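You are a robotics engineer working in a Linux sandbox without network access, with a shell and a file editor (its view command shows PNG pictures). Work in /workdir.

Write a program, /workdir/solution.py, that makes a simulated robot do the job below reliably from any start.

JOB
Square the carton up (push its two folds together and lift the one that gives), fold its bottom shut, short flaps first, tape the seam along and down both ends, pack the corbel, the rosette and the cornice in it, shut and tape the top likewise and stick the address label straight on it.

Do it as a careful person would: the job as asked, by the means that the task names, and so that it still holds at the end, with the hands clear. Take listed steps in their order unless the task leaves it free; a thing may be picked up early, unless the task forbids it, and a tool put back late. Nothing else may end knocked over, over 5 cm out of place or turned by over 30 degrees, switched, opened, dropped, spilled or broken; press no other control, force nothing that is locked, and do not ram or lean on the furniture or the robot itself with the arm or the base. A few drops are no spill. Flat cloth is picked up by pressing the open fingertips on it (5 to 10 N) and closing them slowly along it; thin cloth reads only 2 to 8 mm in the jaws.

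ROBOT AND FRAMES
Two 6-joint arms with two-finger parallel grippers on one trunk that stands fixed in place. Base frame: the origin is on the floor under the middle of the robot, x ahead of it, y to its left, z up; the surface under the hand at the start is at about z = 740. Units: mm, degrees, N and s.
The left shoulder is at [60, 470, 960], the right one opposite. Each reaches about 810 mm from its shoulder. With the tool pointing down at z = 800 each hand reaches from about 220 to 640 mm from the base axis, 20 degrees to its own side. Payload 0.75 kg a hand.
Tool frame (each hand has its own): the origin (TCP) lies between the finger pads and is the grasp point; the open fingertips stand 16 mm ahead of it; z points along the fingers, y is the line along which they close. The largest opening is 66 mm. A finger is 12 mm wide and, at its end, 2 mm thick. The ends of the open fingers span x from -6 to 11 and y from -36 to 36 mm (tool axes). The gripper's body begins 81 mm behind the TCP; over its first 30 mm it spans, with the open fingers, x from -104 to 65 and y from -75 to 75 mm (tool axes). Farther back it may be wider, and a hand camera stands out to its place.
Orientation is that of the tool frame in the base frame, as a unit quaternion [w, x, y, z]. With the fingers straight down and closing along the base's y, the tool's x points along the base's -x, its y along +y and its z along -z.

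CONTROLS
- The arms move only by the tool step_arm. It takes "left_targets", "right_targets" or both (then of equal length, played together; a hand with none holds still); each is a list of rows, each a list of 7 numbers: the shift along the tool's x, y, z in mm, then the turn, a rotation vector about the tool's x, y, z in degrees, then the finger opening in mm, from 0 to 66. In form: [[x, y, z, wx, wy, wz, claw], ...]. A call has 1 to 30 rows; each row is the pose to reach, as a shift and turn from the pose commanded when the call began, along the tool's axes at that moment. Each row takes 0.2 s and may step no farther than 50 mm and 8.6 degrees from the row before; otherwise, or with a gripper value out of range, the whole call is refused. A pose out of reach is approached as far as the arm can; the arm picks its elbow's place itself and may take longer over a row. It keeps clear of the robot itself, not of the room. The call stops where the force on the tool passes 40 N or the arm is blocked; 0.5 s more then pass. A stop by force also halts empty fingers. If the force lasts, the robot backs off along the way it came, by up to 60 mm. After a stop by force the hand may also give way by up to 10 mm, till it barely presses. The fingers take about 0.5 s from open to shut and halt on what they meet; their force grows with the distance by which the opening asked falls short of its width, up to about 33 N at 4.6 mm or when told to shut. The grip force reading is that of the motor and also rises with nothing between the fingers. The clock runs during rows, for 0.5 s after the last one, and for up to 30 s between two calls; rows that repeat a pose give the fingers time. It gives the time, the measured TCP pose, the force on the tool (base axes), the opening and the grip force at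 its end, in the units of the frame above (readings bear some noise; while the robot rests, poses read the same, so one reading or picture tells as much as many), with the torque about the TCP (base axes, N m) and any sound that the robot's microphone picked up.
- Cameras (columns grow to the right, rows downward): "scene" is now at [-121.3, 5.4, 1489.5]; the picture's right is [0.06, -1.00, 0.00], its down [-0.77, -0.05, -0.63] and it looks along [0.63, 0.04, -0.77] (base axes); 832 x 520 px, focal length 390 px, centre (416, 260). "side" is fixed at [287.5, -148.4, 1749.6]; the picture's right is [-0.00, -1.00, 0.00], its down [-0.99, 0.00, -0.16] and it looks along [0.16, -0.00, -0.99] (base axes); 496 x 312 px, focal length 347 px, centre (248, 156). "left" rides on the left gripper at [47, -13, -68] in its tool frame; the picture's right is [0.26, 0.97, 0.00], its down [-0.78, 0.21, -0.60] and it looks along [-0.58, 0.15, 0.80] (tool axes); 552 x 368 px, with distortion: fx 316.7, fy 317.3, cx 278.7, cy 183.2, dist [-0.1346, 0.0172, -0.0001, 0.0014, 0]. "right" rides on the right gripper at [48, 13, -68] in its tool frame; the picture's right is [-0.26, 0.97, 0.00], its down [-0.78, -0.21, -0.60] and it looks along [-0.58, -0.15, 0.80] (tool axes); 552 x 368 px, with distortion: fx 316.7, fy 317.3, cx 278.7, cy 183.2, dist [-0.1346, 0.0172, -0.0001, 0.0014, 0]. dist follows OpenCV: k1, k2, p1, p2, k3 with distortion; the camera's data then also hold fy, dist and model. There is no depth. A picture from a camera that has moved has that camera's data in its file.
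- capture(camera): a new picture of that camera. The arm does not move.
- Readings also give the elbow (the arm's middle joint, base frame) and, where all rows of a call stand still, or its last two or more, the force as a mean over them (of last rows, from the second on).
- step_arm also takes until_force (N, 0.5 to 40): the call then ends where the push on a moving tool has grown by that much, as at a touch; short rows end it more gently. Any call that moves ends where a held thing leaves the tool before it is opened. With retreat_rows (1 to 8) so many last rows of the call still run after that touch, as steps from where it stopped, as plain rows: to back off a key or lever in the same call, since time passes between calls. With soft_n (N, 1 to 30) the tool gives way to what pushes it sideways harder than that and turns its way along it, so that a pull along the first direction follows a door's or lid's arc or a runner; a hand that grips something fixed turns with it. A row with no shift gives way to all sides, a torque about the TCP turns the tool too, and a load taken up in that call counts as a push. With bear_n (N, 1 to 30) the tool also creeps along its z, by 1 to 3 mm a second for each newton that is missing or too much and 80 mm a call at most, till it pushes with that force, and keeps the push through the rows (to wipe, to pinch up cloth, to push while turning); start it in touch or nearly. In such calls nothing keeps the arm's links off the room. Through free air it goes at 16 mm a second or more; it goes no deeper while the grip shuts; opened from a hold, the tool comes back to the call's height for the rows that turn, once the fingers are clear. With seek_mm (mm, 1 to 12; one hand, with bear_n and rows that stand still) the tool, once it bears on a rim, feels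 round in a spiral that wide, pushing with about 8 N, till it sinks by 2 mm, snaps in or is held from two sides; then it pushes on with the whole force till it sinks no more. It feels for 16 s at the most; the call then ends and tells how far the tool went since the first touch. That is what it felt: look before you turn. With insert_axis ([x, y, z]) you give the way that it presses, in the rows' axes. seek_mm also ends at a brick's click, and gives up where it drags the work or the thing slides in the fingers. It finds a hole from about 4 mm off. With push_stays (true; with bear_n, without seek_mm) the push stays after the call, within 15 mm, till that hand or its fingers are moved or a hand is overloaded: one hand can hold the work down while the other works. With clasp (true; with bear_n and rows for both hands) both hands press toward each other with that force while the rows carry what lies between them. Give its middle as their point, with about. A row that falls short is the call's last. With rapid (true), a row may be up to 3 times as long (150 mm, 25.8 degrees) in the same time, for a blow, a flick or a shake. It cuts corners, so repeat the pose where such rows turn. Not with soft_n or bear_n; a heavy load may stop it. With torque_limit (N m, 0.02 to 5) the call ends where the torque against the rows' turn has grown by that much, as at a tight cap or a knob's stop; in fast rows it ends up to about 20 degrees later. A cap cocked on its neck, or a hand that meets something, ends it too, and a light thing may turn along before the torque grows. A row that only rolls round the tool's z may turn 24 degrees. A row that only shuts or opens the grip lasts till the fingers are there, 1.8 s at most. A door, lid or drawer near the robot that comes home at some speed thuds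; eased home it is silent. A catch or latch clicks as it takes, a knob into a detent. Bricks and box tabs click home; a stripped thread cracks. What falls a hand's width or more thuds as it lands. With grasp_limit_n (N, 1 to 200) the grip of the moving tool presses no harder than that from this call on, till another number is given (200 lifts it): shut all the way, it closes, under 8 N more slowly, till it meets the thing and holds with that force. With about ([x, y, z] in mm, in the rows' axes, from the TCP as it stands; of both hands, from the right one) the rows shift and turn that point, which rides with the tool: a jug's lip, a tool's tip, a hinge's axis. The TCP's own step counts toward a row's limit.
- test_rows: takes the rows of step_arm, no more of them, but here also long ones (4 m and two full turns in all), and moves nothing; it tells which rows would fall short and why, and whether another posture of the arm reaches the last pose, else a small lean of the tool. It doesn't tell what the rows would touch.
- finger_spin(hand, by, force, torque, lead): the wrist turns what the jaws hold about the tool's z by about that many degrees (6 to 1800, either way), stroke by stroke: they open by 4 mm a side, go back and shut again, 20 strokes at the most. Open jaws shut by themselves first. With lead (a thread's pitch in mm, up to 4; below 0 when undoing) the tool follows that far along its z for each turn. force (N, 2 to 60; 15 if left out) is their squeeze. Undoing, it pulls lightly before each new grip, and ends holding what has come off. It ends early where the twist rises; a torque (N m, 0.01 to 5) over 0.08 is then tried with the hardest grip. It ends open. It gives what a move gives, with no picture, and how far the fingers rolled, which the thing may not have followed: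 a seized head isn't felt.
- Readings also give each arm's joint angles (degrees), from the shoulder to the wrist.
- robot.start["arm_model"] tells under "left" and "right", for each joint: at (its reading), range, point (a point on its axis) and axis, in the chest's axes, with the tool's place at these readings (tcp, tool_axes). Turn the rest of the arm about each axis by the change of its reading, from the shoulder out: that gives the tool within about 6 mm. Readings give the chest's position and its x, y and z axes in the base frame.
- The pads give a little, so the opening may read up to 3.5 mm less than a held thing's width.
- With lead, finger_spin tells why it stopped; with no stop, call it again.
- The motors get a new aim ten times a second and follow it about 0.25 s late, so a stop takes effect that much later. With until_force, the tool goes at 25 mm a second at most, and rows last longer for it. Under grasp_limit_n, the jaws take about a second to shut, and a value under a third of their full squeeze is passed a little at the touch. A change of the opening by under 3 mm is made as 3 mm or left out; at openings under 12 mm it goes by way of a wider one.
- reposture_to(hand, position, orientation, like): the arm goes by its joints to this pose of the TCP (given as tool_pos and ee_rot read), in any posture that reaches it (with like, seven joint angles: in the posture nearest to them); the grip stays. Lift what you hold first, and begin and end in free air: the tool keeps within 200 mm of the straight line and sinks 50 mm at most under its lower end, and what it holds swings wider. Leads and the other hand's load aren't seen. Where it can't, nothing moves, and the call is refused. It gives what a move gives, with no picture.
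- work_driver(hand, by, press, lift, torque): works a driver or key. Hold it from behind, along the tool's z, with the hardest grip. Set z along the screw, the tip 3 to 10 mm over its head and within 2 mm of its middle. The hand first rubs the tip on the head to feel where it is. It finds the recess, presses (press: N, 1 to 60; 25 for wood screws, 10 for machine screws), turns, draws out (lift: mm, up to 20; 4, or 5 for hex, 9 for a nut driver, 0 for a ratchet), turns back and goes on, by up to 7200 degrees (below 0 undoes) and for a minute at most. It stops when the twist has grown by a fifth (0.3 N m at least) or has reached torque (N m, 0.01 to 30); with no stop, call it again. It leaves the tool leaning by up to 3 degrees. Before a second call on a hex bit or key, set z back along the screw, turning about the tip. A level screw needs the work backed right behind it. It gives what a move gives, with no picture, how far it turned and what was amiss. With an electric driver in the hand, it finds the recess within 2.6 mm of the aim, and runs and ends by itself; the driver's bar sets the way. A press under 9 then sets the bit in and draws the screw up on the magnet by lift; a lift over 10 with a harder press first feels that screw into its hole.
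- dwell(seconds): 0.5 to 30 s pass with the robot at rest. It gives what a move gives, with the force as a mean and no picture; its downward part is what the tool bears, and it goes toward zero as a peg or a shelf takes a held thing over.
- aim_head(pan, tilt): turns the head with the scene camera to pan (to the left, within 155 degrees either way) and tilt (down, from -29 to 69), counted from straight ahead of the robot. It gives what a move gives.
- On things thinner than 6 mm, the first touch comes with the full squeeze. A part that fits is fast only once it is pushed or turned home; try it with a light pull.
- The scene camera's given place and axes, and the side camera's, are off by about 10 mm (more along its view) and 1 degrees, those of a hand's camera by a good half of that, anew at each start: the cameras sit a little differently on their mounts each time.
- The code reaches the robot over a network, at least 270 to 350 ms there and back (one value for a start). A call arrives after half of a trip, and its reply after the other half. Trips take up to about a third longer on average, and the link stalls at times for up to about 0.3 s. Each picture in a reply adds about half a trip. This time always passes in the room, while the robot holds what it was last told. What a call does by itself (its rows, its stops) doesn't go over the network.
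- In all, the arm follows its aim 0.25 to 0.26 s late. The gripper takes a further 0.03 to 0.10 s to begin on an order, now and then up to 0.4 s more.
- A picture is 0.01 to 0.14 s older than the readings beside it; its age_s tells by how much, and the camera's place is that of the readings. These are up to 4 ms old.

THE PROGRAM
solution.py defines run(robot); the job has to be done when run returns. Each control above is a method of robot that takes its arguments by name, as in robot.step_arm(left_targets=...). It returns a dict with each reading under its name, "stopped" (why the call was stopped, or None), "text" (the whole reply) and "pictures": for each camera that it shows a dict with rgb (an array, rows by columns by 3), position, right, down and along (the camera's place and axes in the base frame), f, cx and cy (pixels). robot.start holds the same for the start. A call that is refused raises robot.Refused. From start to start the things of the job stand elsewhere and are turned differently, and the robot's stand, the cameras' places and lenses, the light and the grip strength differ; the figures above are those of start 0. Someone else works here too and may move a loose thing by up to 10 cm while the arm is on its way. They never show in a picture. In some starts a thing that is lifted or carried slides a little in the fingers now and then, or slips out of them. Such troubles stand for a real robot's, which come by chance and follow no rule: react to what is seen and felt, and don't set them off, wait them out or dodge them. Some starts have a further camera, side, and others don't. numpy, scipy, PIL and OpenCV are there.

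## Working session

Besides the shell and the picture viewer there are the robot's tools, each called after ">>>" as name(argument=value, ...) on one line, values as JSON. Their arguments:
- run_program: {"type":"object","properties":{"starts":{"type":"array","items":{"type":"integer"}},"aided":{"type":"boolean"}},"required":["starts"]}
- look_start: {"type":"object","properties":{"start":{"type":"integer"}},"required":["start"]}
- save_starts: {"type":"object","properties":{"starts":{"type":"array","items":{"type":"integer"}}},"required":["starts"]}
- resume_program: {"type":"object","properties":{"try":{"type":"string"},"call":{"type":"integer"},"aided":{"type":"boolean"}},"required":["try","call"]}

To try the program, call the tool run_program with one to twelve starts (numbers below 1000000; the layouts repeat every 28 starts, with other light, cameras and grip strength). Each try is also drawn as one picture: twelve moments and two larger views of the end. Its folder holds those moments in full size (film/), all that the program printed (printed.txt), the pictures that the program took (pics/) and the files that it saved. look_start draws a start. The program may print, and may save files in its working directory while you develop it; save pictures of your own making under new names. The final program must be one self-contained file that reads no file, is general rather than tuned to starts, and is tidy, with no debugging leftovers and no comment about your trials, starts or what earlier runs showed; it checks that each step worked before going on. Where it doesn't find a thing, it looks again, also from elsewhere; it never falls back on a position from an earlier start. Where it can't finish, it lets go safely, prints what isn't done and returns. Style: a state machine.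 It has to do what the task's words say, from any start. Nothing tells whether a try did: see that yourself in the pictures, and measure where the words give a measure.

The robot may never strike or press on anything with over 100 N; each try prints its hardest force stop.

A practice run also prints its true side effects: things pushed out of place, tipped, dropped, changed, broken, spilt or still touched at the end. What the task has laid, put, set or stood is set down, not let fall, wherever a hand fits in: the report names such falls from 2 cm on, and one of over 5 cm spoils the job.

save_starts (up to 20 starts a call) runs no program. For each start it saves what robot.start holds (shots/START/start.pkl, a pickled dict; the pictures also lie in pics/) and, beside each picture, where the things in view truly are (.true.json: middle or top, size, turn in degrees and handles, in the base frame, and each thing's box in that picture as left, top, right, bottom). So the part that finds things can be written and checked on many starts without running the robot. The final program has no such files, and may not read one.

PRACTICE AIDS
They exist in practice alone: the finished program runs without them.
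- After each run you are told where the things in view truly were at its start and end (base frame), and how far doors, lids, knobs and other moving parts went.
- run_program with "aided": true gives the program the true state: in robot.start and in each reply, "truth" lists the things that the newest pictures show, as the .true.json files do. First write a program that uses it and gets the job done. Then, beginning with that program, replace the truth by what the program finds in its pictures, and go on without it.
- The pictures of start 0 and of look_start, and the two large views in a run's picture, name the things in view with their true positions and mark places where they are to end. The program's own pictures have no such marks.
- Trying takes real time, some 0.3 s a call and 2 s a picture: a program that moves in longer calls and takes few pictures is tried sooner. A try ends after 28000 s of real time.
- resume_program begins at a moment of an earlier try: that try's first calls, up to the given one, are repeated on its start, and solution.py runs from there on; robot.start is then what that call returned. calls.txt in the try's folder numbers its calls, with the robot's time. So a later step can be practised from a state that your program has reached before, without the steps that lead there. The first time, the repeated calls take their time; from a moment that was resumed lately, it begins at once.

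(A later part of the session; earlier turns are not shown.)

```bash
cd /workdir && cat src/rig.py src/space.py
```

```text
SAG = vec(0.0, 1.8, 1.2, 2.5, 1.8, 0.0)
FRICTION = vec(0.12, 0.55, 0.55, 0.25, 0.3, 0.2)
STIFFNESS = np.radians(vec(75.0, 130.0, 160.0, 30.0, 60.0, 20.0))


class Trouble(Exception):
    """A step did not work."""


class Arm:
    """One arm: where it is meant to be, what it was told, where it reads, and how its joints give."""

    def __init__(self, hand):
        self.hand = hand
        self.play, self.run, self.nudge = np.zeros(6), np.zeros(6), np.zeros(6)
        self.give = np.c_[SAG, FRICTION, np.zeros((6, 2))]
        self.doubt = np.array([np.diag([(0.3 * s) ** 2, (0.5 * f) ** 2, (0.4 * s) ** 2, 0.04])
                               for s, f in zip(SAG, FRICTION)])
        self.grip, self.load, self.push, self.point = 66.0, 0.0, np.zeros(3), np.zeros(3)
        self.at = self.told = self.want = self.q = self.q_want = None
        self.force = self.moment = self.opening = self.squeeze = None

    def read(self, reply):
        h = self.hand
        self.at = pose(reply[h + "_tool_pos"], from_quat(reply[h + "_ee_rot"]))
        self.q = np.delete(np.array(reply[h + "_joint angles"], float), 2)
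        q = inverse(h, self.at, self.q)
        if q is not None and np.abs(q - self.q).max() < 1.0:
            self.q = q
        self.force, self.moment = np.array(reply[h + "_ft_force"]), np.array(reply[h + "_moment"])
        self.opening, self.squeeze = reply[h + "_opening"], reply[h + "_grasp_force"]

    def rest_here(self, told, exact=False):
        self.told, self.want, self.q_want = told, self.at.copy(), self.q.copy()
        self.play[:] = self.run[:] = 0
        self.keep_order()
        if not exact:
            self.doubt[:, 3, 3] += (FRICTION + 0.1) ** 2

    def terms(self, q):
        lever = -jacobian(self.hand, q)[2]
        return np.c_[lever, -self.play, lever * self.load, np.ones(6)]

    def lead(self, q):
        """By how much each joint's command has to differ from its angle."""
        return self.push @ jacobian(self.hand, q, self.point)[:3] / STIFFNESS - (self.terms(q) * self.give).sum(1)

    def keep_order(self, change=0.0):
        q = inverse(self.hand, self.told, self.q_want)
        if q is not None:
            self.nudge = np.clip(q + change - self.q_want - self.lead(self.q_want), -3, 3)

    def order(self, T):
        """The command that makes the soft joints come to rest at T."""
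        q = inverse(self.hand, T, self.q_want)
        if margin(q) < 0:
            raise Trouble(f"the {self.hand} hand cannot reach {np.round(T[:3, 3])}")
        dq = q - self.q_want
        self.play = np.clip(self.play + dq / 0.2, -1, 1)
        self.run = np.where(dq * self.run >= 0, self.run + dq, dq)
        self.nudge *= math.exp(-np.abs(dq[:3]).max() / 1.5 - np.abs(dq[3:]).max() / 4.0)
        self.want, self.q_want = T, q
        return forward(self.hand, q + self.lead(q) + self.nudge)[0]

    def learn(self):
        """After a move through free air: a Kalman step on each joint's sag and friction."""
        q = inverse(self.hand, self.told, self.q)
        if q is None:
            return
        for j, x in enumerate(self.terms(self.q_want)):
            if abs(self.run[j]) > 1.0:
                P = self.doubt[j]
                P[3, 3] += 0.01
                gain = P @ x / (x @ P @ x + (0.03 if j < 3 else 0.1))
                self.give[j] += gain * np.clip(self.q[j] - q[j] - x @ self.give[j], -1.5, 1.5)
                P -= np.outer(gain, x @ P)
        self.give[:, 1] = np.clip(self.give[:, 1], 0.3 * FRICTION, 2.5 * FRICTION)
        self.run[:] = 0
        self.keep_order()

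    def trim(self):
        """Changes the command by the distance between the wanted and the read pose."""
        error = self.q_want - self.q
        error[np.abs(error) < 0.08] = 0
        play = np.where((error * self.play > 0.5 * np.abs(error)) | (error == 0), self.play, 0.7 * np.sign(error))
        change = 0.9 * error + self.give[:, 1] * (play - self.play)
        self.play = play
        self.keep_order(change)


class Rig:
    """Moves both arms along paths of base-frame poses."""

    def __init__(self, robot):
        self.robot = robot
        self.left, self.right = Arm("left"), Arm("right")
        self.arms = {"left": self.left, "right": self.right}
        self.clock = 0.0
        self.read(robot.start)
        for arm in self.arms.values():
            arm.rest_here(arm.at.copy())

    def read(self, reply):
        for arm in self.arms.values():
            arm.read(reply)
        self.clock, self.reply = reply["clock"], reply

    def look(self, camera):
        return Camera(self.robot.capture(camera=camera)["pictures"][camera])

    def wait(self, seconds):
        self.read(self.robot.dwell(seconds=seconds))

    def swing(self, hand, T, like=None):
        """Goes to T by the joints, through free air."""
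        arm = self.arms[hand]
        q = inverse(hand, T, like)
        if q is None:
            raise Trouble(f"the {hand} hand cannot reach {np.round(T[:3, 3])}")
        self.read(self.robot.reposture_to(hand=hand, position=T[:3, 3].tolist(), orientation=quat(T[:3, :3]),
                                          like=np.insert(q, 2, 0.0).tolist()))
        arm.rest_here(T, exact=True)
        arm.give[:, 3], arm.doubt[:, 3, :], arm.doubt[:, :, 3] = 0, 0, 0
        arm.doubt[:, 3, 3] = 0.04
        arm.keep_order()

    def by_joints(self, hand, T, bend=None):
        """The path on which the joints turn evenly to where T needs them; bend is the wrist's sign there."""
        start = self.arms[hand].q_want
        end = posture(hand, T, bend or np.sign(start[4]))
        if margin(end) < 0:
            raise Trouble(f"the {hand} hand cannot reach {np.round(T[:3, 3])}")
        stations = [start, end]
        if start[4] * end[4] < 0:
            middle = start + (end - start) * start[4] / (start[4] - end[4])
            stations[1:1] = [np.r_[middle[:4], 17.5 * np.sign(q[4]), middle[5]] for q in (start, end)]
        path = []
        for a, b in zip(stations, stations[1:]):
            n = math.ceil(np.abs((b - a) * vec(2, 2, 1.5, 1, 1, 1)).max() / 5.01)
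            path += [forward(hand, a + (b - a) * s)[0] for s in np.linspace(0, 1, n + 1)[1:]]
        return path

    def move(self, left=None, right=None, speed=150.0, grips=None, hold=0, **options):
        """Runs through the poses given for each hand (lists of equal length); tells why it stopped."""
        paths = {h: [p] if isinstance(p, np.ndarray) else list(p)
                 for h, p in (("left", left), ("right", right)) if p is not None}
        for h, g in (grips or {}).items():
            self.arms[h].grip = g
        step, twist = min(speed * 0.2, 36.0), min(max(speed * 0.045, 2.0), 6.0)
        rows = {h: [] for h in paths}
        for k in range(max(len(p) for p in paths.values())):
            legs = {h: (p[min(k, len(p)) - 1] if k else self.arms[h].want, p[min(k, len(p) - 1)])
                    for h, p in paths.items()}
            n = max(1, math.ceil(max(max(d / step, a / twist) for d, a in (gap(*leg) for leg in legs.values()))))
            for h, leg in legs.items():
                rows[h] += [blend(*leg, (i + 1) / n) for i in range(n)]
        for h in rows:
            rows[h] += rows[h][-1:] * hold
        count = len(next(iter(rows.values())))
        size = math.ceil(count / math.ceil(count / 28))
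        for i in range(0, count, size):
            stop = self.send({h: r[i:i + size] for h, r in rows.items()}, options)
            if stop:
                return stop
        return None

    def send(self, rows, options):
        orders = {h: [self.arms[h].order(T) for T in r] for h, r in rows.items()}
        jumps = [gap(self.arms[h].told, o[0]) for h, o in orders.items()]
        extra = math.ceil(max(max(d / 48.0, a / 8.3) for d, a in jumps)) - 1
        targets = {}
        for h, o in orders.items():
            arm = self.arms[h]
            o[:0] = [blend(arm.told, o[0], (i + 1) / (extra + 1)) for i in range(extra)]
            steps = [inv(arm.told) @ T for T in o]
            targets[h + "_targets"] = [[*D[:3, 3].tolist(), *rotvec(D[:3, :3]).tolist(), float(arm.grip)] for D in steps]
        self.read(self.robot.step_arm(**targets, **options))
        stop = self.reply["stopped"]
        for h, o in orders.items():
            arm = self.arms[h]
            if h + " hand out of reach" in self.reply["text"]:
                stop = stop or "out of reach"
                arm.rest_here(forward(h, arm.q + arm.lead(arm.q))[0])
            elif not self.reply["stopped"] and "bear_n" not in options:
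                arm.told = o[-1]
            elif stop and "row's line" in self.reply["text"]:
                line = [blend(A, B, s) for A, B in zip([arm.told] + o, o) for s in np.linspace(0, 1, 6)]
                arm.rest_here(min(line, key=lambda T: np.dot(gap(T, arm.at), (1.0, 0.5))))
            else:
                arm.rest_here(arm.at.copy())
        if stop and "now the measured one" in self.reply["text"]:
            for arm in self.arms.values():
                arm.rest_here(arm.at.copy())
        return stop

    def settle(self, *hands, within=1.5, rounds=3):
        """Trims the commands till the hands read where they are meant to be."""
        for _ in range(rounds):
            off = [h for h in hands if np.dot(gap(self.arms[h].at, self.arms[h].want), (1.0, 1.0)) > within + 0.5]
            if not off:
                return
            for h in off:
                self.arms[h].trim()
            self.send({h: [self.arms[h].want] * 2 for h in off}, {})

    def go(self, left=None, right=None, within=1.5, **options):
        """A move through free air that ends where it is meant to."""
        stop = self.move(left, right, **options)
        if not stop:
            hands = [h for h, p in (("left", left), ("right", right)) if p is not None]
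            for h in hands:
                self.arms[h].learn()
            self.settle(*hands, within=within)
        return stop

    def fingers(self, hand, opening, **options):
        self.arms[hand].grip = opening
        self.read(self.robot.step_arm(**{hand + "_targets": [[0.0] * 6 + [float(opening)]] * 2}, **options))
        if self.reply["stopped"] and "now the measured one" in self.reply["text"]:
            for arm in self.arms.values():
                arm.rest_here(arm.at.copy())
        return self.arms[hand].opening


TABLE, DECK = 740.0, 833.0


def cs(degrees):
    return math.cos(math.radians(degrees)), math.sin(math.radians(degrees))


def tip(point, R):
    """The tool pose that has the middle between the fingertips at a point."""
    return pose(np.asarray(point, float) - 16.0 * R[:, 2], R)


def tip_of(T):
    return T[:3, 3] + 16.0 * T[:3, 2]


def raised(T, height):
    return shifted(T, height * EZ)


def heading_of(T):
    return math.degrees(math.atan2(T[1, 0], T[0, 0]))


def placed(x, y, z, heading):
    return pose(vec(x, y, z), turn(EZ, heading))


def shoulder(hand):
    return vec(60.0, 470.0 * SIDE[hand], 960.0)


def bearing(hand, point):
    d = point - shoulder(hand)
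    return math.degrees(math.atan2(d[1], d[0]))


def lattice(x, y, z, step=19.0):
    """Points on the faces of a box."""
    axes = [np.linspace(a, b, max(2, math.ceil(abs(b - a) / step) + 1)) for a, b in (x, y, z)]
    P = np.stack(np.meshgrid(*axes, indexing="ij"), -1).reshape(-1, 3)
    return P[((P == P.min(0)) | (P == P.max(0))).any(1)]


BODY = np.vstack([lattice((-22, 22), (-75, 75), (-135, -81)), lattice((-104, -66), (-24, 24), (-137, -98)),
                  lattice((28, 65), (-28, 28), (-100, -60)), lattice((-32, 32), (-32, 32), (-225, -135), 32.0)])


def fingers_at(opening):
    """Points on the outer corners of both fingers, in the tool frame."""
    return np.array([(a * (6 + 0.3 * d), b * (opening / 2 + 2 + 0.27 * d), 16.0 - d)
                     for d in (0, 8, 16, 30, 45, 60, 80) for a in (-1, 0, 1) for b in (-1, 1)])


def clearance(points, blocks):
    """The least distance from points to blocks, each given by the pose of its foot and its size."""
    least = 999.0
    for foot, size in blocks:
        d = np.abs(apply(inv(foot), points) - vec(0, 0, size[2] / 2)) - np.asarray(size) / 2
        least = min(least, float((np.linalg.norm(np.maximum(d, 0), axis=1) + np.minimum(d.max(1), 0)).min()))
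    return least


def at_ease(hand, T):
    """Whether the arm reaches T with its wrist bent down and with room to give."""
    q = posture(hand, T, 1)
    stretch = np.linalg.norm(T[:3, 3] - HAND * T[:3, 2] - shoulder(hand))
    return margin(q) > 6 and stretch < 592 and q[4] > 20


def around(arm, B):
    """A level path round the shoulder on which the tool turns about the vertical, and little else."""
    A, S = arm.want, shoulder(arm.hand)
    M = B[:3, :3] @ A[:3, :3].T
    yaw = math.degrees(math.atan2(M[1, 0] - M[0, 1], M[0, 0] + M[1, 1]))
    rest = rotvec(turn(EZ, -yaw) @ M)
    ends = [vec(np.hypot(*(T[:2, 3] - S[:2])), bearing(arm.hand, T[:3, 3]), T[2, 3]) for T in (A, B)]
    for yaw in (yaw, yaw - math.copysign(360, yaw)):
        path = []
        for u in np.linspace(0, 1, 13 + int(abs(yaw) / 12))[1:]:
            r, a, z = ends[0] * (1 - u) + ends[1] * u
            path.append(pose(vec(*(S[:2] + r * vec(*cs(a))), z), turn(EZ, yaw * u) @ from_rotvec(rest * u) @ A[:3, :3]))
        if follow(arm.hand, path, arm.q_want)[0] > 2:
            return path
    return None


class Frame:
    """Coordinates on a thing: s along its heading, n to the left of that, z up from a level on it."""

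    def __init__(self, foot, level=0.0):
        self.T, self.heading = raised(foot, level), heading_of(foot)

    def point(self, s, n, z):
        return apply(self.T, vec(s, n, z))

    def vector(self, s, n, z):
        return self.T[:3, :3] @ vec(s, n, z)

    def tip(self, s, n, z, heading=0.0, lean=0.0, roll=0.0, tilt=0.0):
        """Fingertips at a point; a tilt tips the fingers to the left of their heading."""
        h = self.heading + heading
        return tip(self.point(s, n, z), turn(vec(*cs(h), 0), tilt) @ aim(h, lean, roll))
```

```bash
cd /workdir && cat src/fit.py src/shapes.py
```

```text
class Solid:
    """A convex body between two polygons with the same number of corners."""

    def __init__(self, base, top):
        self.base, self.top = np.array(base, float), np.array(top, float)
        k = len(self.base)
        i, j = np.arange(k), (np.arange(k) + 1) % k
        self.corners = P = np.vstack([self.base, self.top])
        normals = np.vstack([np.cross(P[k + j] - P[i], P[k + i] - P[j])]
                            + [np.cross(Q[i], Q[j]).sum(0) for Q in (self.base - P[0], self.top - P[k])])
        anchors = P[np.r_[i, 0, k]]
        outward = np.sign(((anchors - P.mean(0)) * normals).sum(1))
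        self.normals = normals * (outward / np.linalg.norm(normals, axis=1))[:, None]
        self.offsets = (self.normals * anchors).sum(1)
        self.edges = np.vstack([np.c_[i, j, i, 0 * i + k], np.c_[k + i, k + j, i, 0 * i + k + 1], np.c_[j, k + j, i, j]])

    def moved(self, T):
        return Solid(apply(T, self.base), apply(T, self.top))

    def hit(self, eye, rays):
        """At which multiple of each ray it enters the body; infinite where it misses."""
        slope = rays @ self.normals.T
        t = (self.offsets - self.normals @ eye) / np.where(np.abs(slope) < 1e-9, 1e-9, slope)
        enter, leave = np.where(slope < 0, t, 0).max(1), np.where(slope < 0, np.inf, t).min(1)
        return np.where(enter < leave, enter, np.inf)


def block(x, y, z):
    return Solid(*[[(x[0], y[0], h), (x[1], y[0], h), (x[1], y[1], h), (x[0], y[1], h)] for h in z])


def drum(x, y, radius, z, sides=20):
    return Solid(*[[(x + radius * cs(a)[0], y + radius * cs(a)[1], h) for a in np.arange(sides) * 360 / sides] for h in z])


def nearest(solids, eye, rays):
    return np.min([s.hit(eye, rays) for s in solids] + [np.full(len(rays), np.inf)], axis=0)


def nudged(T, twist):
    """A pose shifted, and turned about its origin, along the base's axes."""
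    return pose(T[:3, 3] + twist[:3], from_rotvec(twist[3:]) @ T[:3, :3])


class Shape:
    """Solids, and the mix of the logarithms of red, green and blue in which they stand out."""

    def __init__(self, solids, paint, inner=0.5):
        self.solids, self.paint, self.inner = solids, np.float32(paint), inner


class Outline:
    """Points on the edges of a shape that a camera sees, with how they move as the shape does."""

    def __init__(self, camera, shape, T, blockers=(), spacing=4.0, most=450):
        eye = apply(inv(T), camera.T[:3, 3])
        pixel = max(np.linalg.norm(s.corners.mean(0) - eye) for s in shape.solids) / camera.f[0]
        points, along, outward, creased = [], [], [], []
        for s in shape.solids:
            facing = s.normals @ eye > s.offsets
            for a, b, f, g in s.edges:
                crease = facing[f] and facing[g] and s.normals[f] @ s.normals[g] < 0.6
                d = s.corners[b] - s.corners[a]
                n = round(np.linalg.norm(d) / (spacing * pixel))
                if n and (facing[f] != facing[g] or crease):
                    side = unit(np.cross(d, s.corners[a] - eye))
                    points.append(s.corners[a] + np.outer((np.arange(n) + 0.5) / n, d))
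                    along += [unit(d)] * n
                    outward += [side * np.sign(side @ (s.corners[a] - s.corners.mean(0)))] * n
                    creased += [crease] * n
        P, along, outward, creased = np.vstack(points), np.array(along), np.array(outward), np.array(creased)
        rays = P - eye
        far = np.linalg.norm(rays, axis=1)
        seen = (nearest(shape.solids, eye, rays) > 1 - 0.8 / far) & (apply(inv(camera.T) @ T, P)[:, 2] > 25)
        seen &= nearest(blockers, camera.T[:3, 3], rays @ T[:3, :3].T) > 1
        close = nearest(shape.solids, eye, rays + outward * (far * 0.3 / camera.f[0])[:, None])
        beyond = nearest(shape.solids, eye, rays + outward * (far * 3.0 / camera.f[0])[:, None])
        outer = np.isinf(close) & np.isinf(beyond)
        clear = np.minimum(np.abs(close - 1), np.abs(beyond - 1)) * far > 6
        flush = nearest(shape.solids, eye, rays + outward * 4.0), nearest(shape.solids, eye, rays - outward * 4.0)
        ridge = creased & np.isfinite(flush).all(0)
        seen &= outer | ((shape.inner > 0) & (clear | ridge))
        keep = np.flatnonzero(seen)
        keep = keep[::max(1, math.ceil(len(keep) / most))]
        self.camera, self.local, self.outer = camera, P[keep], outer[keep]
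        self.along, self.outward = along[keep], outward[keep]
        self.weight = np.where(self.outer, 1.0, shape.inner)
        self.place(T)

    def place(self, T):
        P = apply(T, self.local)
        self.pixels = self.camera.project(P)
        flow = np.stack([self.camera.project(P + e) - self.pixels for e in np.eye(3)], -1)
        tangent, out = [np.einsum("nij,nj->ni", flow, v @ T[:3, :3].T) for v in (self.along, self.outward)]
        self.tangent = tangent / (np.linalg.norm(tangent, axis=1)[:, None] + 1e-9)
        normal = self.tangent[:, ::-1] * (1, -1)
        self.normal = normal * np.sign((normal * out).sum(1))[:, None]
        self.flow = np.concatenate([flow, np.radians(np.cross((P - T[:3, 3])[:, None], flow))], -1)


class View:
    """A picture made ready for finding edges in it, with the parts masked that the robot hides."""

    SOFT = 0.045
    TURNS = 16

    def __init__(self, camera, hiding=()):
        self.camera = camera
        self.log = cv2.GaussianBlur(np.log(camera.rgb.astype(np.float32) + 12), (0, 0), 0.8)
        self.grey = self.log @ np.float32([0.33, 0.34, 0.33])
        h, w = self.grey.shape
        grid = np.stack(np.meshgrid(np.arange(1.5, w, 4), np.arange(1.5, h, 4)), -1)
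        free = np.isinf(nearest(hiding, camera.T[:3, 3], camera.rays(grid))).reshape(grid.shape[:2])
        free = cv2.resize(free.astype(np.uint8), (w, h), interpolation=cv2.INTER_NEAREST)
        self.free = cv2.erode(free, np.ones((5, 5), np.uint8), borderValue=0).astype(np.float32)
        self.maps = {}

    @staticmethod
    def at(image, pixels):
        uv = pixels.astype(np.float32)
        return cv2.remap(image, uv[..., 0], uv[..., 1], cv2.INTER_LINEAR)

    def responses(self, paint, reach):
        """For each direction of an outer, then of an inner edge: how near such an edge each pixel is."""
        key = (paint.tobytes(), reach)
        if key not in self.maps:
            if any(k[0] != key[0] for k in self.maps):
                self.maps.clear()
            layers, hidden = [], np.uint8(self.free == 0)
            for image, signed in ((self.log @ paint, True), (self.grey, False)):
                size, angle = cv2.cartToPolar(*(cv2.Sobel(image, cv2.CV_32F, *d, scale=-0.125) for d in ((1, 0), (0, 1))))
                strength = np.uint8(255 * size ** 2 / (size ** 2 + self.SOFT ** 2) * self.free)
                angle = np.uint8(angle * (255.9 / math.tau))
                for k in range(self.TURNS if signed else self.TURNS // 2):
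                    cosine = np.cos((np.arange(256) / 256 - k / self.TURNS) * math.tau)
                    table = np.uint8(255 * np.clip((cosine if signed else np.abs(cosine)) * 6 - 4.7, 0, 1))
                    r = cv2.multiply(strength, cv2.LUT(angle, table), scale=1 / 255)
                    r = cv2.blur(cv2.dilate(r, np.ones((reach, reach), np.uint8)), (reach, reach))
                    layers.append(cv2.copyTo(hidden * np.uint8(76), hidden, r))
            self.maps[key] = np.array(layers)
        return self.maps[key]

    def scores(self, outline, paint, twists, reach):
        maps = self.responses(paint, reach)
        some = slice(None, None, max(1, len(outline.local) // 110))
        normal, weight = outline.normal[some], outline.weight[some]
        layer = np.rint(np.arctan2(normal[:, 1], normal[:, 0]) / math.tau * self.TURNS).astype(int) % self.TURNS
        layer = np.where(outline.outer[some], layer, self.TURNS + layer % (self.TURNS // 2))
        u, v = [np.clip(outline.pixels[some, i] + 0.5 + twists @ outline.flow[some, i].T, 0, maps.shape[2 - i] - 1).astype(int)
                for i in (0, 1)]
        return maps[layer, v, u] @ weight / (255 * weight.sum())

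    def edges(self, outline, paint, reach):
        """The offset of the best edge along each point's normal, its strength, and whether the point shows."""
        steps = np.arange(-reach - 3, reach + 3.1, 0.5)
        line = outline.pixels[:, None] + outline.normal[:, None] * steps[:, None]
        profile = sum(self.at(self.log, line + k * outline.tangent[:, None]) for k in (-1.5, 0, 1.5)) / 3
        slope = np.linalg.norm(profile[:, 2:] - profile[:, :-2], axis=2)[:, 3:-3] / math.sqrt(3)
        step = (profile[:, :-8] - profile[:, 8:]) @ paint
        gate = np.where(outline.outer[:, None], np.clip(step / 0.12, 0, 1), 1.0)
        peak = (slope[:, 1:-1] >= slope[:, :-2]) & (slope[:, 1:-1] > slope[:, 2:])
        strength = (gate * slope ** 2 / (slope ** 2 + self.SOFT ** 2))[:, 1:-1] * peak
        rows = np.arange(len(slope))
        k = np.argmax(strength * np.exp(-(steps[5:-5] / reach) ** 2), axis=1)
        a, b, c = (slope[rows, k + i] for i in range(3))
        offset = steps[5 + k] + 0.25 * np.clip((a - c) / np.minimum(a - 2 * b + c, -1e-6), -1, 1)
        shows = self.at(self.free, outline.pixels[:, None])[:, 0] > 0.5
        return offset, strength[rows, k] * shows, shows


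class Fit:
    """Where a shape appears in a view, given a guess and the covariance of the twist by which that is off."""

    def __init__(self, view, shape, guess, spread, blockers=(), draws=3000):
        self.view, self.shape, self.guess, self.spread = view, shape, guess, spread
        self.twist, self.known, self.quality, self.count, self.score = np.zeros(6), np.zeros((6, 6)), 0.0, 0.0, 0.0
        for width, share in ((1.3, 1.0), (0.5, 0.4)):
            self.outline = Outline(view.camera, shape, nudged(guess, self.twist), blockers)
            if len(self.outline.local) > 5:
                starts = self.search(int(draws * share), width) + [self.twist]
                self.score, self.twist, self.known, self.quality, self.count = max(map(self.refine, starts), key=lambda r: r[0])
        self.T = nudged(guess, self.twist)

    def search(self, draws, width):
        """A few different twists that lay the outline on edges of the picture."""
        rng, root = np.random.default_rng(0), np.linalg.cholesky(self.spread)
        z, z0 = rng.normal(size=(draws, 6)) * width, np.linalg.solve(root, self.twist)
        for reach, jitter in ((7, 0.3), (5, 0.15), (3, 0.0)):
            score = self.view.scores(self.outline, self.shape.paint, z @ root.T, reach) - 0.004 * ((z + z0) ** 2).sum(1)
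            z = z[np.argsort(-score)[:max(1, draws // 40)]]
            if jitter:
                z = np.vstack([z] + [z + rng.normal(size=z.shape) * jitter * width * f for f in np.linspace(0.2, 1, 20)])
        starts = []
        for twist in z @ root.T + self.twist:
            if len(starts) < 2 and all(np.abs(self.outline.flow @ (twist - t)).mean() > 3 for t in starts):
                starts.append(twist)
        return starts

    def refine(self, twist):
        o, prior = self.outline, np.linalg.inv(self.spread)
        for reach in (6, 4, 3, 2):
            o.place(nudged(self.guess, twist))
            offset, strength, shows = self.view.edges(o, self.shape.paint, reach)
            J, change = np.einsum("ni,nij->nj", o.normal, o.flow), np.zeros(6)
            for scale in (0.6, 0.4, 0.3):
                miss = offset - J @ change
                w = o.weight * strength / (1 + (miss / (scale * reach)) ** 2) ** 2
                w *= min(1.0, 40.0 / (w.sum() + 1e-6))
                known = J.T @ (J * w[:, None])
                change = np.linalg.solve(known + prior, J.T @ (w * offset) - prior @ twist)
            twist = twist + change
        found = (o.weight * strength * np.exp(-((offset - J @ change) / 1.3) ** 2)).sum()
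        shown = (o.weight * shows).sum()
        score = (found + 0.3 * (o.weight.sum() - shown)) / o.weight.sum() - 0.004 * twist @ prior @ twist
        return score, twist, known, found / max(shown, 1.0), found


WARM, PALE, PINK, DARK = (1.0, 0.0, -0.8), (0.5, 0.3, 0.2), (1.2, -0.6, -0.3), (-0.33, -0.34, -0.33)


def finger_solids(opening, grow=0.0, length=70.0):
    def ring(side, d):
        x0, x1 = -1.75 - 0.354 * d - grow, 7.78 + 0.203 * d + grow
        inner, outer = opening / 2 - 1.09 + 0.096 * d - grow, opening / 2 + 0.4 + 0.43 * d + grow
        return [(x, side * y, 16.0 - d) for x, y in ((x0, inner), (x1, inner), (x1, outer), (x0, outer))]
    return [Solid(ring(side, -grow), ring(side, length)) for side in (-1, 1)]


def extruded(profile, y):
    return Solid(*[[(x, side, z) for x, z in profile] for side in y])


CORBEL = Shape([block((-42.5, -36), (-24, 24), (0, 50)),
                extruded([(-36, 0), (-5, 0), (-5, 33), (-18, 43), (-27, 45), (-36, 42)], (-20, 20)),
                extruded([(-5, 0), (12, 0), (12, 24), (-5, 33)], (-20, 20)),
                extruded([(12, 0), (42.5, 0), (42.5, 19), (32, 24), (12, 24)], (-20, 20))], PALE)
CORNICE = Shape([block((-55, 55), (-22, 22), (0, 18)), block((-55, 55), (9, 22), (18, 34))]
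                + [block((x - 6, x + 6), (-13, 9), (18, 28)) for x in range(-42, 43, 21)], WARM)
ROSETTE = Shape([block((-26, 26), (-26, 26), (0, 16))], PINK)
FLAT = Shape([block((-124, 124), (-182, 182), (1, 10))], WARM)
LABEL = Shape([block((-57, 57), (-38, 38), (-0.3, 0))], PALE, 0.0)
ITEMS = {"corbel": CORBEL, "cornice": CORNICE, "rosette": ROSETTE}
```

```bash
cd /workdir && cat src/dev.py mk.sh v.sh tmp/dv.py; ls tmp | head -100
```

```text
import pickle, os, time, sys
np.set_printoptions(precision=1, suppress=True, linewidth=200)
_LOG = open('log.txt', 'w')
def say(*a):
    print(*a, file=_LOG, flush=True)

class Spy:
    """Counts calls and keeps the newest truth."""
    def __init__(self, robot, n=0):
        self.r, self.n, self.start, self.Refused = robot, n, robot.start, robot.Refused
        self.truth = {}
        self.note(robot.start)
    def note(self, rep):
        for t in rep.get('truth') or []:
            self.truth[t['name']] = dict(t, n=self.n)
    def __getattr__(self, name):
        def f(**kw):
            self.n += 1
            rep = getattr(self.r, name)(**kw)
            self.note(rep)
            if rep.get('stopped'): say('   STOP', self.n, [l for l in rep['text'].split('\n') if 'stopped' in l])
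            for l in rep['text'].split('\n'):
                if 'sound' in l or 'heard' in l or 'short' in l: say('   ', self.n, l[:500])
            return rep
        return f

def carton_state(spy):
    t = spy.truth
    c = t.get('carton', {})
    s = f"c{[int(v) for v in c.get('centre',[])]} y{c.get('yaw')} t{c.get('tilt')}{'' if c.get('n')==spy.n else '?'} "
    for w in ('left', 'back', 'right'):
        k = f'carton {w} wall'
        if k in t: s += f"{w[0].upper()}={t[k]['now']:.0f}{'' if t[k]['n']==spy.n else '?'} "
    for e in ('bottom', 'top'):
        s += e[0] + '['
        for w in ('left', 'right', 'front', 'back'):
            k = f'carton {w} {e} flap'
            s += (f"{t[k]['now']:.0f}{'' if t[k]['n']==spy.n else '?'} " if k in t else '- ')
        s += '] '
    return s

def show(rig, tag, cams=('scene',)):
    for c in cams: rig.look(c)
    say(f'#{rig.robot.n} {tag}:', carton_state(rig.robot), '|', *[f"{h[0]} e{(a.at[:3,3]-a.want[:3,3]).round().astype(int)} F{a.force.round().astype(int)}" for h, a in rig.arms.items()])

def mark(rig, name, **extra):
    rig.wait(0.5)
    pickle.dump((rig.robot.n, {h: a.__dict__ for h, a in rig.arms.items()}, rig.robot.truth, extra), open(f'mark_{name}.pkl', 'wb'))
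    say(f'MARK {name} call {rig.robot.n}')

def resume(robot, run, name):
    import glob
    n, arms, truth, extra = pickle.load(open(glob.glob(f'/workdir/runs/{run}*/mark_{name}.pkl')[0], 'rb'))
    rig = Rig(Spy(robot, n))
    rig.robot.truth = {**truth, **rig.robot.truth}
    for h, d in arms.items():
        assert gap(d['at'], rig.arms[h].at)[0] < 3
        rig.arms[h].__dict__.update(d)
    return rig, extra

JLOG = []
_send = Rig.send
def send_logged(self, rows, options):
    stop = _send(self, rows, options)
    for h in rows:
        a = self.arms[h]
        JLOG.append(dict(n=self.robot.n, h=h, qw=a.q_want.copy(), qc=inverse(h, a.told, a.q), q=inverse(h, a.at, a.q), play=a.play.copy(), bias=a.give[:,1].copy(), F=a.force, M=a.moment, e=a.at[:3,3]-a.want[:3,3], stop=stop, t=self.clock, load=a.load))
    pickle.dump(JLOG, open('jlog.pkl', 'wb'))
    return stop
Rig.send = send_logged

def frame(rig, name='carton'):
    t = rig.robot.truth[name]
    return pose([*t['centre'][:2], 740.0], turn(EZ, t['yaw'] + 90)), t['yaw'] + 90
def tips(arm):
    return arm.at[:3, 3] + 16 * arm.at[:3, 2]
def fresh(robot, n):
    rig = Rig(Spy(robot, n))
    for a in rig.arms.values(): a.grip = round(a.opening)
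    return rig
def stood_frame(rig):
    """x: along the seam to the far right end, y: across to the left; origin on the table."""
    t = rig.robot.truth
    F, B = vec(*t['carton']['centre']), vec(*t['carton back wall']['centre'])
    h = wrap(t['carton']['yaw'] + 45, 180) - 45
    return pose([*((F + B) / 2)[:2], 740.0], turn(EZ, h)), h
def stood2(rig):
    t = rig.robot.truth
    F, B = vec(*t['carton']['centre']), vec(*t['carton back wall']['centre'])
    h = wrap(t['carton']['yaw'] + 65, 180) - 65
    return pose([*((F + B) / 2)[:2], 740.0], turn(EZ, h)), h
def gun_true(rig, guess):
    """Roller frame of the gun from the truth."""
    from scipy.optimize import least_squares
    t = rig.robot.truth['red tape gun']; c = vec(*t['centre']); d = vec(*t['handles'][0]) - c
    def res(w):
        Rm = guess[:3, :3] @ from_rotvec(w); a = Rm[:, 0]
        return np.r_[Rm @ vec(-93.7, -17.7, 0) - d, 2 * (math.degrees(math.acos(np.clip(Rm[2, 2], -1, 1))) - t['tilt']),
                     2 * math.hypot(a[0], a[1]) * wrap(math.degrees(math.atan2(a[1], a[0])) - t['yaw']) * (abs(a[2]) < 0.9), 0.01 * w]
    r = least_squares(res, np.zeros(3)); Rm = guess[:3, :3] @ from_rotvec(r.x)
    return pose(c, Rm) @ pose(vec(140.5, -49.5, 0)), np.abs(r.fun).max()
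SHOTS = []
_look = Rig.look
def look_logged(self, camera):
    c = _look(self, camera)
    SHOTS.append(dict(n=self.robot.n, cam=camera, camera=c.__dict__.copy(), truth=dict(self.robot.truth), arms={h: dict(q=a.q.copy(), at=a.at.copy(), opening=a.opening, play=a.play.copy(), load=a.load, push=a.push.copy()) for h, a in self.arms.items()}))
    pickle.dump(SHOTS[-1], open(f'shot_{self.robot.n:04d}_{camera}.pkl', 'wb'))
    return c
Rig.look = look_logged
#!/bin/bash
# experiment build: library + stdin
cd /workdir; cat src/kin.py src/cam.py src/rig.py src/space.py src/dev.py - > solution.py; python3 -m py_compile solution.py
#!/bin/bash
# v.sh [pattern] [cols] [scale] [first] [last] [crop]: log and montage of the newest run
cd /workdir/tmp; rm -f m1.png; R=${RUN:-$(ls -d ../runs/* | tail -1)}; [ -z "$Q" ] && { cat $R/log.txt | cut -c1-${W:-260}; tail -5 $R/printed.txt; }
python3 - "$R" "$@" <<'P'
import sys,glob,os
from dv import *
a=sys.argv[1:]+[None]*6
fs=[f for f in sorted(glob.glob(f'{a[0]}/pics/*{a[1] or ""}*.png')) if not os.path.basename(f).startswith('000')][int(a[4] or 0):int(a[5] or 999)]
ims=[]
for f in fs:
    im=Image.fromarray(gam(np.array(Image.open(f).convert('RGB')),0.7))
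    if 'scene' in f: im=im.crop(eval(a[6]) if a[6] else (170,60,670,400))
    elif 'side' not in f: im=im.rotate(180)
    ims.append(im)
if ims: mont(ims,'m1.png',int(a[2] or 4),float(a[3] or 0.8),labels=[os.path.basename(f)[:-4] for f in fs])
P
import sys,json,glob,pickle
exec(open('/workdir/src/kin.py').read()); exec(open('/workdir/src/cam.py').read())
from PIL import Image,ImageDraw
from mont import mont
np.set_printoptions(precision=1,suppress=True,linewidth=200)
def load(f):
    d=json.load(open(f[:-4]+'.json')); d['rgb']=np.array(Image.open(f).convert('RGB')); return Camera(d)
def gam(a,g=0.5): return (255*(a/255.)**g).astype(np.uint8)
def ortho(c,x0,x1,y0,y1,z,s=1.0,grid=20,g=0.5):
    xs=np.arange(x1,x0,-s); ys=np.arange(y1,y0,-s)
    P=np.stack(list(np.meshgrid(xs,ys,indexing='ij'))+[np.full((len(xs),len(ys)),z)],-1)
    im=Image.fromarray(gam(c.sample(P),g)); d=ImageDraw.Draw(im,'RGBA')
    if grid:
        for x in range(int(np.ceil(x0/grid))*grid,int(x1),grid): d.line([(0,(x1-x)/s),(im.width,(x1-x)/s)],fill=(0,255,255,60)); d.text((0,(x1-x)/s),str(x))
        for y in range(int(np.ceil(y0/grid))*grid,int(y1),grid): d.line([((y1-y)/s,0),((y1-y)/s,im.height)],fill=(0,255,255,60)); d.text(((y1-y)/s,im.height-12),str(y))
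    return im
exec(open('/workdir/src/space.py').read())
def shot(f):
    d=pickle.load(open(f,'rb')); c=Camera.__new__(Camera); c.__dict__.update(d['camera']); d['c']=c; return d
exec(open('/workdir/src/fit.py').read()); exec(open('/workdir/src/shapes.py').read())
def overlay(fits,scale=2,g=0.55,crop=None,rot=False,pad=None):
    fits=fits if isinstance(fits,list) else [fits]
    c=fits[0].view.camera; a=gam(c.rgb,g).copy(); a[fits[0].view.free<.5,2]//=2
    im=Image.fromarray(a); im=im.resize((int(im.width*scale),int(im.height*scale)),Image.BICUBIC); d=ImageDraw.Draw(im)
    for f in fits:
        o=f.outline; o.place(f.T)
        if len(o.local)<1: continue
        off,s,sh=f.view.edges(o,f.shape.paint,2)
        for p,k,e,ou in zip((o.pixels+.5)*scale,s,off,o.outer):
            col=((0,255,0) if ou else (0,255,255)) if k>.4 and abs(e)<1.2 else (255,0,0) if ou else (255,0,255)
            d.rectangle([p[0]-.5,p[1]-.5,p[0]+.5,p[1]+.5],fill=col)
    if pad:
        m=(fits[0].outline.pixels.min(0)+fits[0].outline.pixels.max(0))/2*scale; im=im.crop((m[0]-pad[0],m[1]-pad[1],m[0]+pad[0],m[1]+pad[1]))
    if crop: im=im.crop([v*scale for v in crop])
    return im.rotate(180) if rot else im
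def mount_of(c,at,op):
    c2=Camera.__new__(Camera); c2.__dict__.update(c.__dict__); c2.T=inv(at)@c.T; G=pose(c2.T[:3,3])
    f=Fit(View(c2),Shape([s.moved(inv(G)) for s in finger_solids(op)],DARK,0),G,np.diag([5,4,6,.4,.4,.4])**2)
    return inv(f.T@inv(G))@c2.T,f
def foot(t): return placed(*t['centre'][:2],t['foot_top_z'][0],t['yaw'])
def flat_true(t): t=t['carton']; return placed(*(vec(*t['centre'][:2])+75*vec(*cs(t['yaw']))),740,t['yaw']+90)
c1.py
dry.py
dv.py
g1.py
g2.py
g3.py
geo.py
hd.py
jl.py
jlog.pkl
k1.py
kp.py
kp2.py
lay.py
log.txt
m1.png
mark_before.pkl
mark_by.pkl
mark_first.pkl
mark_half.pkl
mark_level.pkl
mark_lifted.pkl
mark_parked.pkl
mark_ready.pkl
mark_short.pkl
mark_shut.pkl
mark_side.pkl
mark_stood.pkl
mark_taped.pkl
mark_upright.pkl
mont.py
run.py
run033.py
run039.py
run041.py
run043.py
run046.py
summ.py
t.py
t1.py
t2.py
```

```bash
cd /workdir && sed -n '/^def run/,$p' solution.py; ls runs/049_start0 | head -50; ls runs/048*; cat shots/0/pics/000_scene.true.json | head -80
```

```text
def run(robot):
    rig=Rig(Spy(robot)); L,R=rig.left,rig.right
    rig.go(rig.by_joints('left',tip([330,400,1030],aim(-10,10)),1),rig.by_joints('right',tip([330,-490,1030],aim(0,10)),1))
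    rig.robot.aim_head(pan=-8,tilt=52); show(rig,'clear',('scene','right'))
    t=rig.robot.truth['carton']; c=vec(*t['centre'])+75*vec(*cs(t['yaw']),0)
    for h in ('left','right'):
        s=SIDE[h]; b=bearing(h,c); d=vec(*cs(b),0); r=np.linalg.norm((c-shoulder(h))[:2])
        for rr,z,hd,lean,roll in ((480,940,0,25,0),(570,900,0,28,0),(380,980,0,35,0),(520,900,50*s,20,0),(520,920,-60*s,20,0),(540,920,0,25,90),(540,920,0,25,-90),(500,900,0,10,0)):
            p=shoulder(h)+d*min(rr,r+rr-520); p[2]=z
            try: rig.go(**{h:rig.by_joints(h,tip(p,aim(b+hd,lean,roll)),1)},speed=200); show(rig,'pose',(h,))
            except Trouble as e: say(e)
        show(rig,'scene')
        rig.go(**{h:rig.by_joints(h,tip([330,400 if s>0 else -490,1030],aim(0,10)),1)},speed=200)
    rig.robot.aim_head(pan=0,tilt=66); show(rig,'deck')
calls.txt
film
film.png
jlog.pkl
log.txt
pics
printed.txt
shot_0004_scene.pkl
shot_0005_right.pkl
shot_0009_left.pkl
shot_0014_left.pkl
shot_0017_left.pkl
shot_0019_left.pkl
shot_0022_left.pkl
shot_0025_left.pkl
shot_0028_left.pkl
shot_0031_left.pkl
shot_0032_scene.pkl
shot_0040_right.pkl
shot_0045_right.pkl
shot_0050_right.pkl
shot_0053_right.pkl
shot_0056_right.pkl
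shot_0060_right.pkl
shot_0064_right.pkl
shot_0066_right.pkl
shot_0067_scene.pkl
shot_0072_scene.pkl
solution.py
calls.txt
film
film.png
jlog.pkl
log.txt
pics
printed.txt
solution.py
{"time_s": 0.0, "things": [{"name": "carton", "centre": [440.0, -190.0, 742.0], "size": [210.0, 96.0, 4.0], "yaw": -90.0, "tilt": 0, "foot_top_z": [740.0, 743.0]}, {"name": "corbel", "centre": [402.0, -53.0, 765.0], "size": [85.0, 48.0, 50.0], "yaw": 178.0, "tilt": 0, "foot_top_z": [740.0, 790.0], "box": [449, 266, 472, 310]}, {"name": "carton inside", "top": [398.0, -190.0, 818.0], "size": [198.0, 138.0], "yaw": -90.0}, {"name": "rosette", "centre": [329.0, 88.0, 751.0], "size": [52.0, 52.0, 22.0], "yaw": 141.0, "tilt": 0, "foot_top_z": [740.0, 762.0], "box": [379, 299, 412, 332]}, {"name": "cornice", "centre": [544.0, 94.0, 757.0], "size": [110.0, 44.0, 34.0], "yaw": 46.0, "tilt": 0, "foot_top_z": [740.0, 774.0], "box": [381, 225, 422, 262]}, {"name": "address label", "centre": [635.0, -415.0, 815.0], "size": [76.0, 114.0, 0.0], "yaw": -90.0, "tilt": 0, "foot_top_z": [814.0, 816.0], "box": [584, 192, 626, 224]}, {"name": "carton back bottom flap", "centre": [354.0, -340.0, 751.0], "handles": [[324.0, -374.0, 751.0]], "moves": "turns", "axis": [0.0, -1.0, 0.0], "pivot": [392.0, -340.0, 751.0], "now": 0.0, "shut_open": [90.0, 0.0], "box": [541, 298, 644, 333]}, {"name": "carton back wall", "centre": [440.0, -340.0, 751.0], "moves": "turns", "axis": [-1.0, 0.0, 0.0], "pivot": [440.0, -445.0, 749.0], "now": 178.0, "shut_open": [90.0, 0.0], "box": [533, 265, 635, 304]}, {"name": "carton back top flap", "centre": [526.0, -340.0, 751.0], "handles": [[556.0, -340.0, 751.0]], "moves": "turns", "axis": [0.0, 1.0, 0.0], "pivot": [488.0, -340.0, 751.0], "now": 0.0, "shut_open": [90.0, 0.0], "box": [531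, 242, 621, 269]}, {"name": "carton front bottom flap", "centre": [354.0, -190.0, 742.0], "handles": [[324.0, -156.0, 742.0]], "moves": "turns", "axis": [0.0, 1.0, 0.0], "pivot": [392.0, -190.0, 742.0], "now": 0.0, "shut_open": [90.0, 0.0], "box": [474, 300, 570, 332]}, {"name": "carton left bottom flap", "centre": [358.0, -160.0, 748.0], "handles": [[328.0, -184.0, 749.0]], "moves": "turns", "axis": [0.0, -1.0, 0.03], "pivot": [396.0, -160.0, 748.0], "now": 0.0, "shut_open": [90.0, 0.0], "box": [474, 295, 543, 327]}, {"name": "carton left wall", "centre": [440.0, -160.0, 748.0], "moves": "turns", "axis": [-1.0, 0.0, 0.0], "pivot": [440.0, -235.0, 749.0], "now": 2.0, "shut_open": [90.0, 0.0], "box": [471, 265, 539, 298]}, {"name": "red tape gun", "centre": [448.0, -571.0, 769.0], "size": [307.0, 125.0, 58.0], "yaw": 2.0, "tilt": 0, "foot_top_z": [740.0, 798.0], "handles": [[356.0, -592.0, 769.0]], "box": [647, 225, 734, 344]}, {"name": "carton front top flap", "centre": [526.0, -190.0, 742.0], "handles": [[556.0, -190.0, 742.0]], "moves": "turns", "axis": [0.0, -1.0, 0.0], "pivot": [488.0, -190.0, 742.0], "now": 0.0, "shut_open": [90.0, 0.0], "box": [472, 244, 535, 265]}, {"name": "carton left top flap", "centre": [522.0, -160.0, 748.0], "handles": [[552.0, -160.0, 748.0]], "moves": "turns", "axis": [0.0, 1.0, -0.03], "pivot": [484.0, -160.0, 748.0], "now": 0.0, "shut_open": [90.0, 0.0], "box": [472, 242, 533, 266]}, {"name": "label feeder", "centre": [661.0, -415.0, 777.0], "size": [120.0, 118.0, 75.0], "yaw": -90.0, "tilt": 0, "foot_top_z": [740.0, 815.0], "box": [566, 185, 630, 235]}]}
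```

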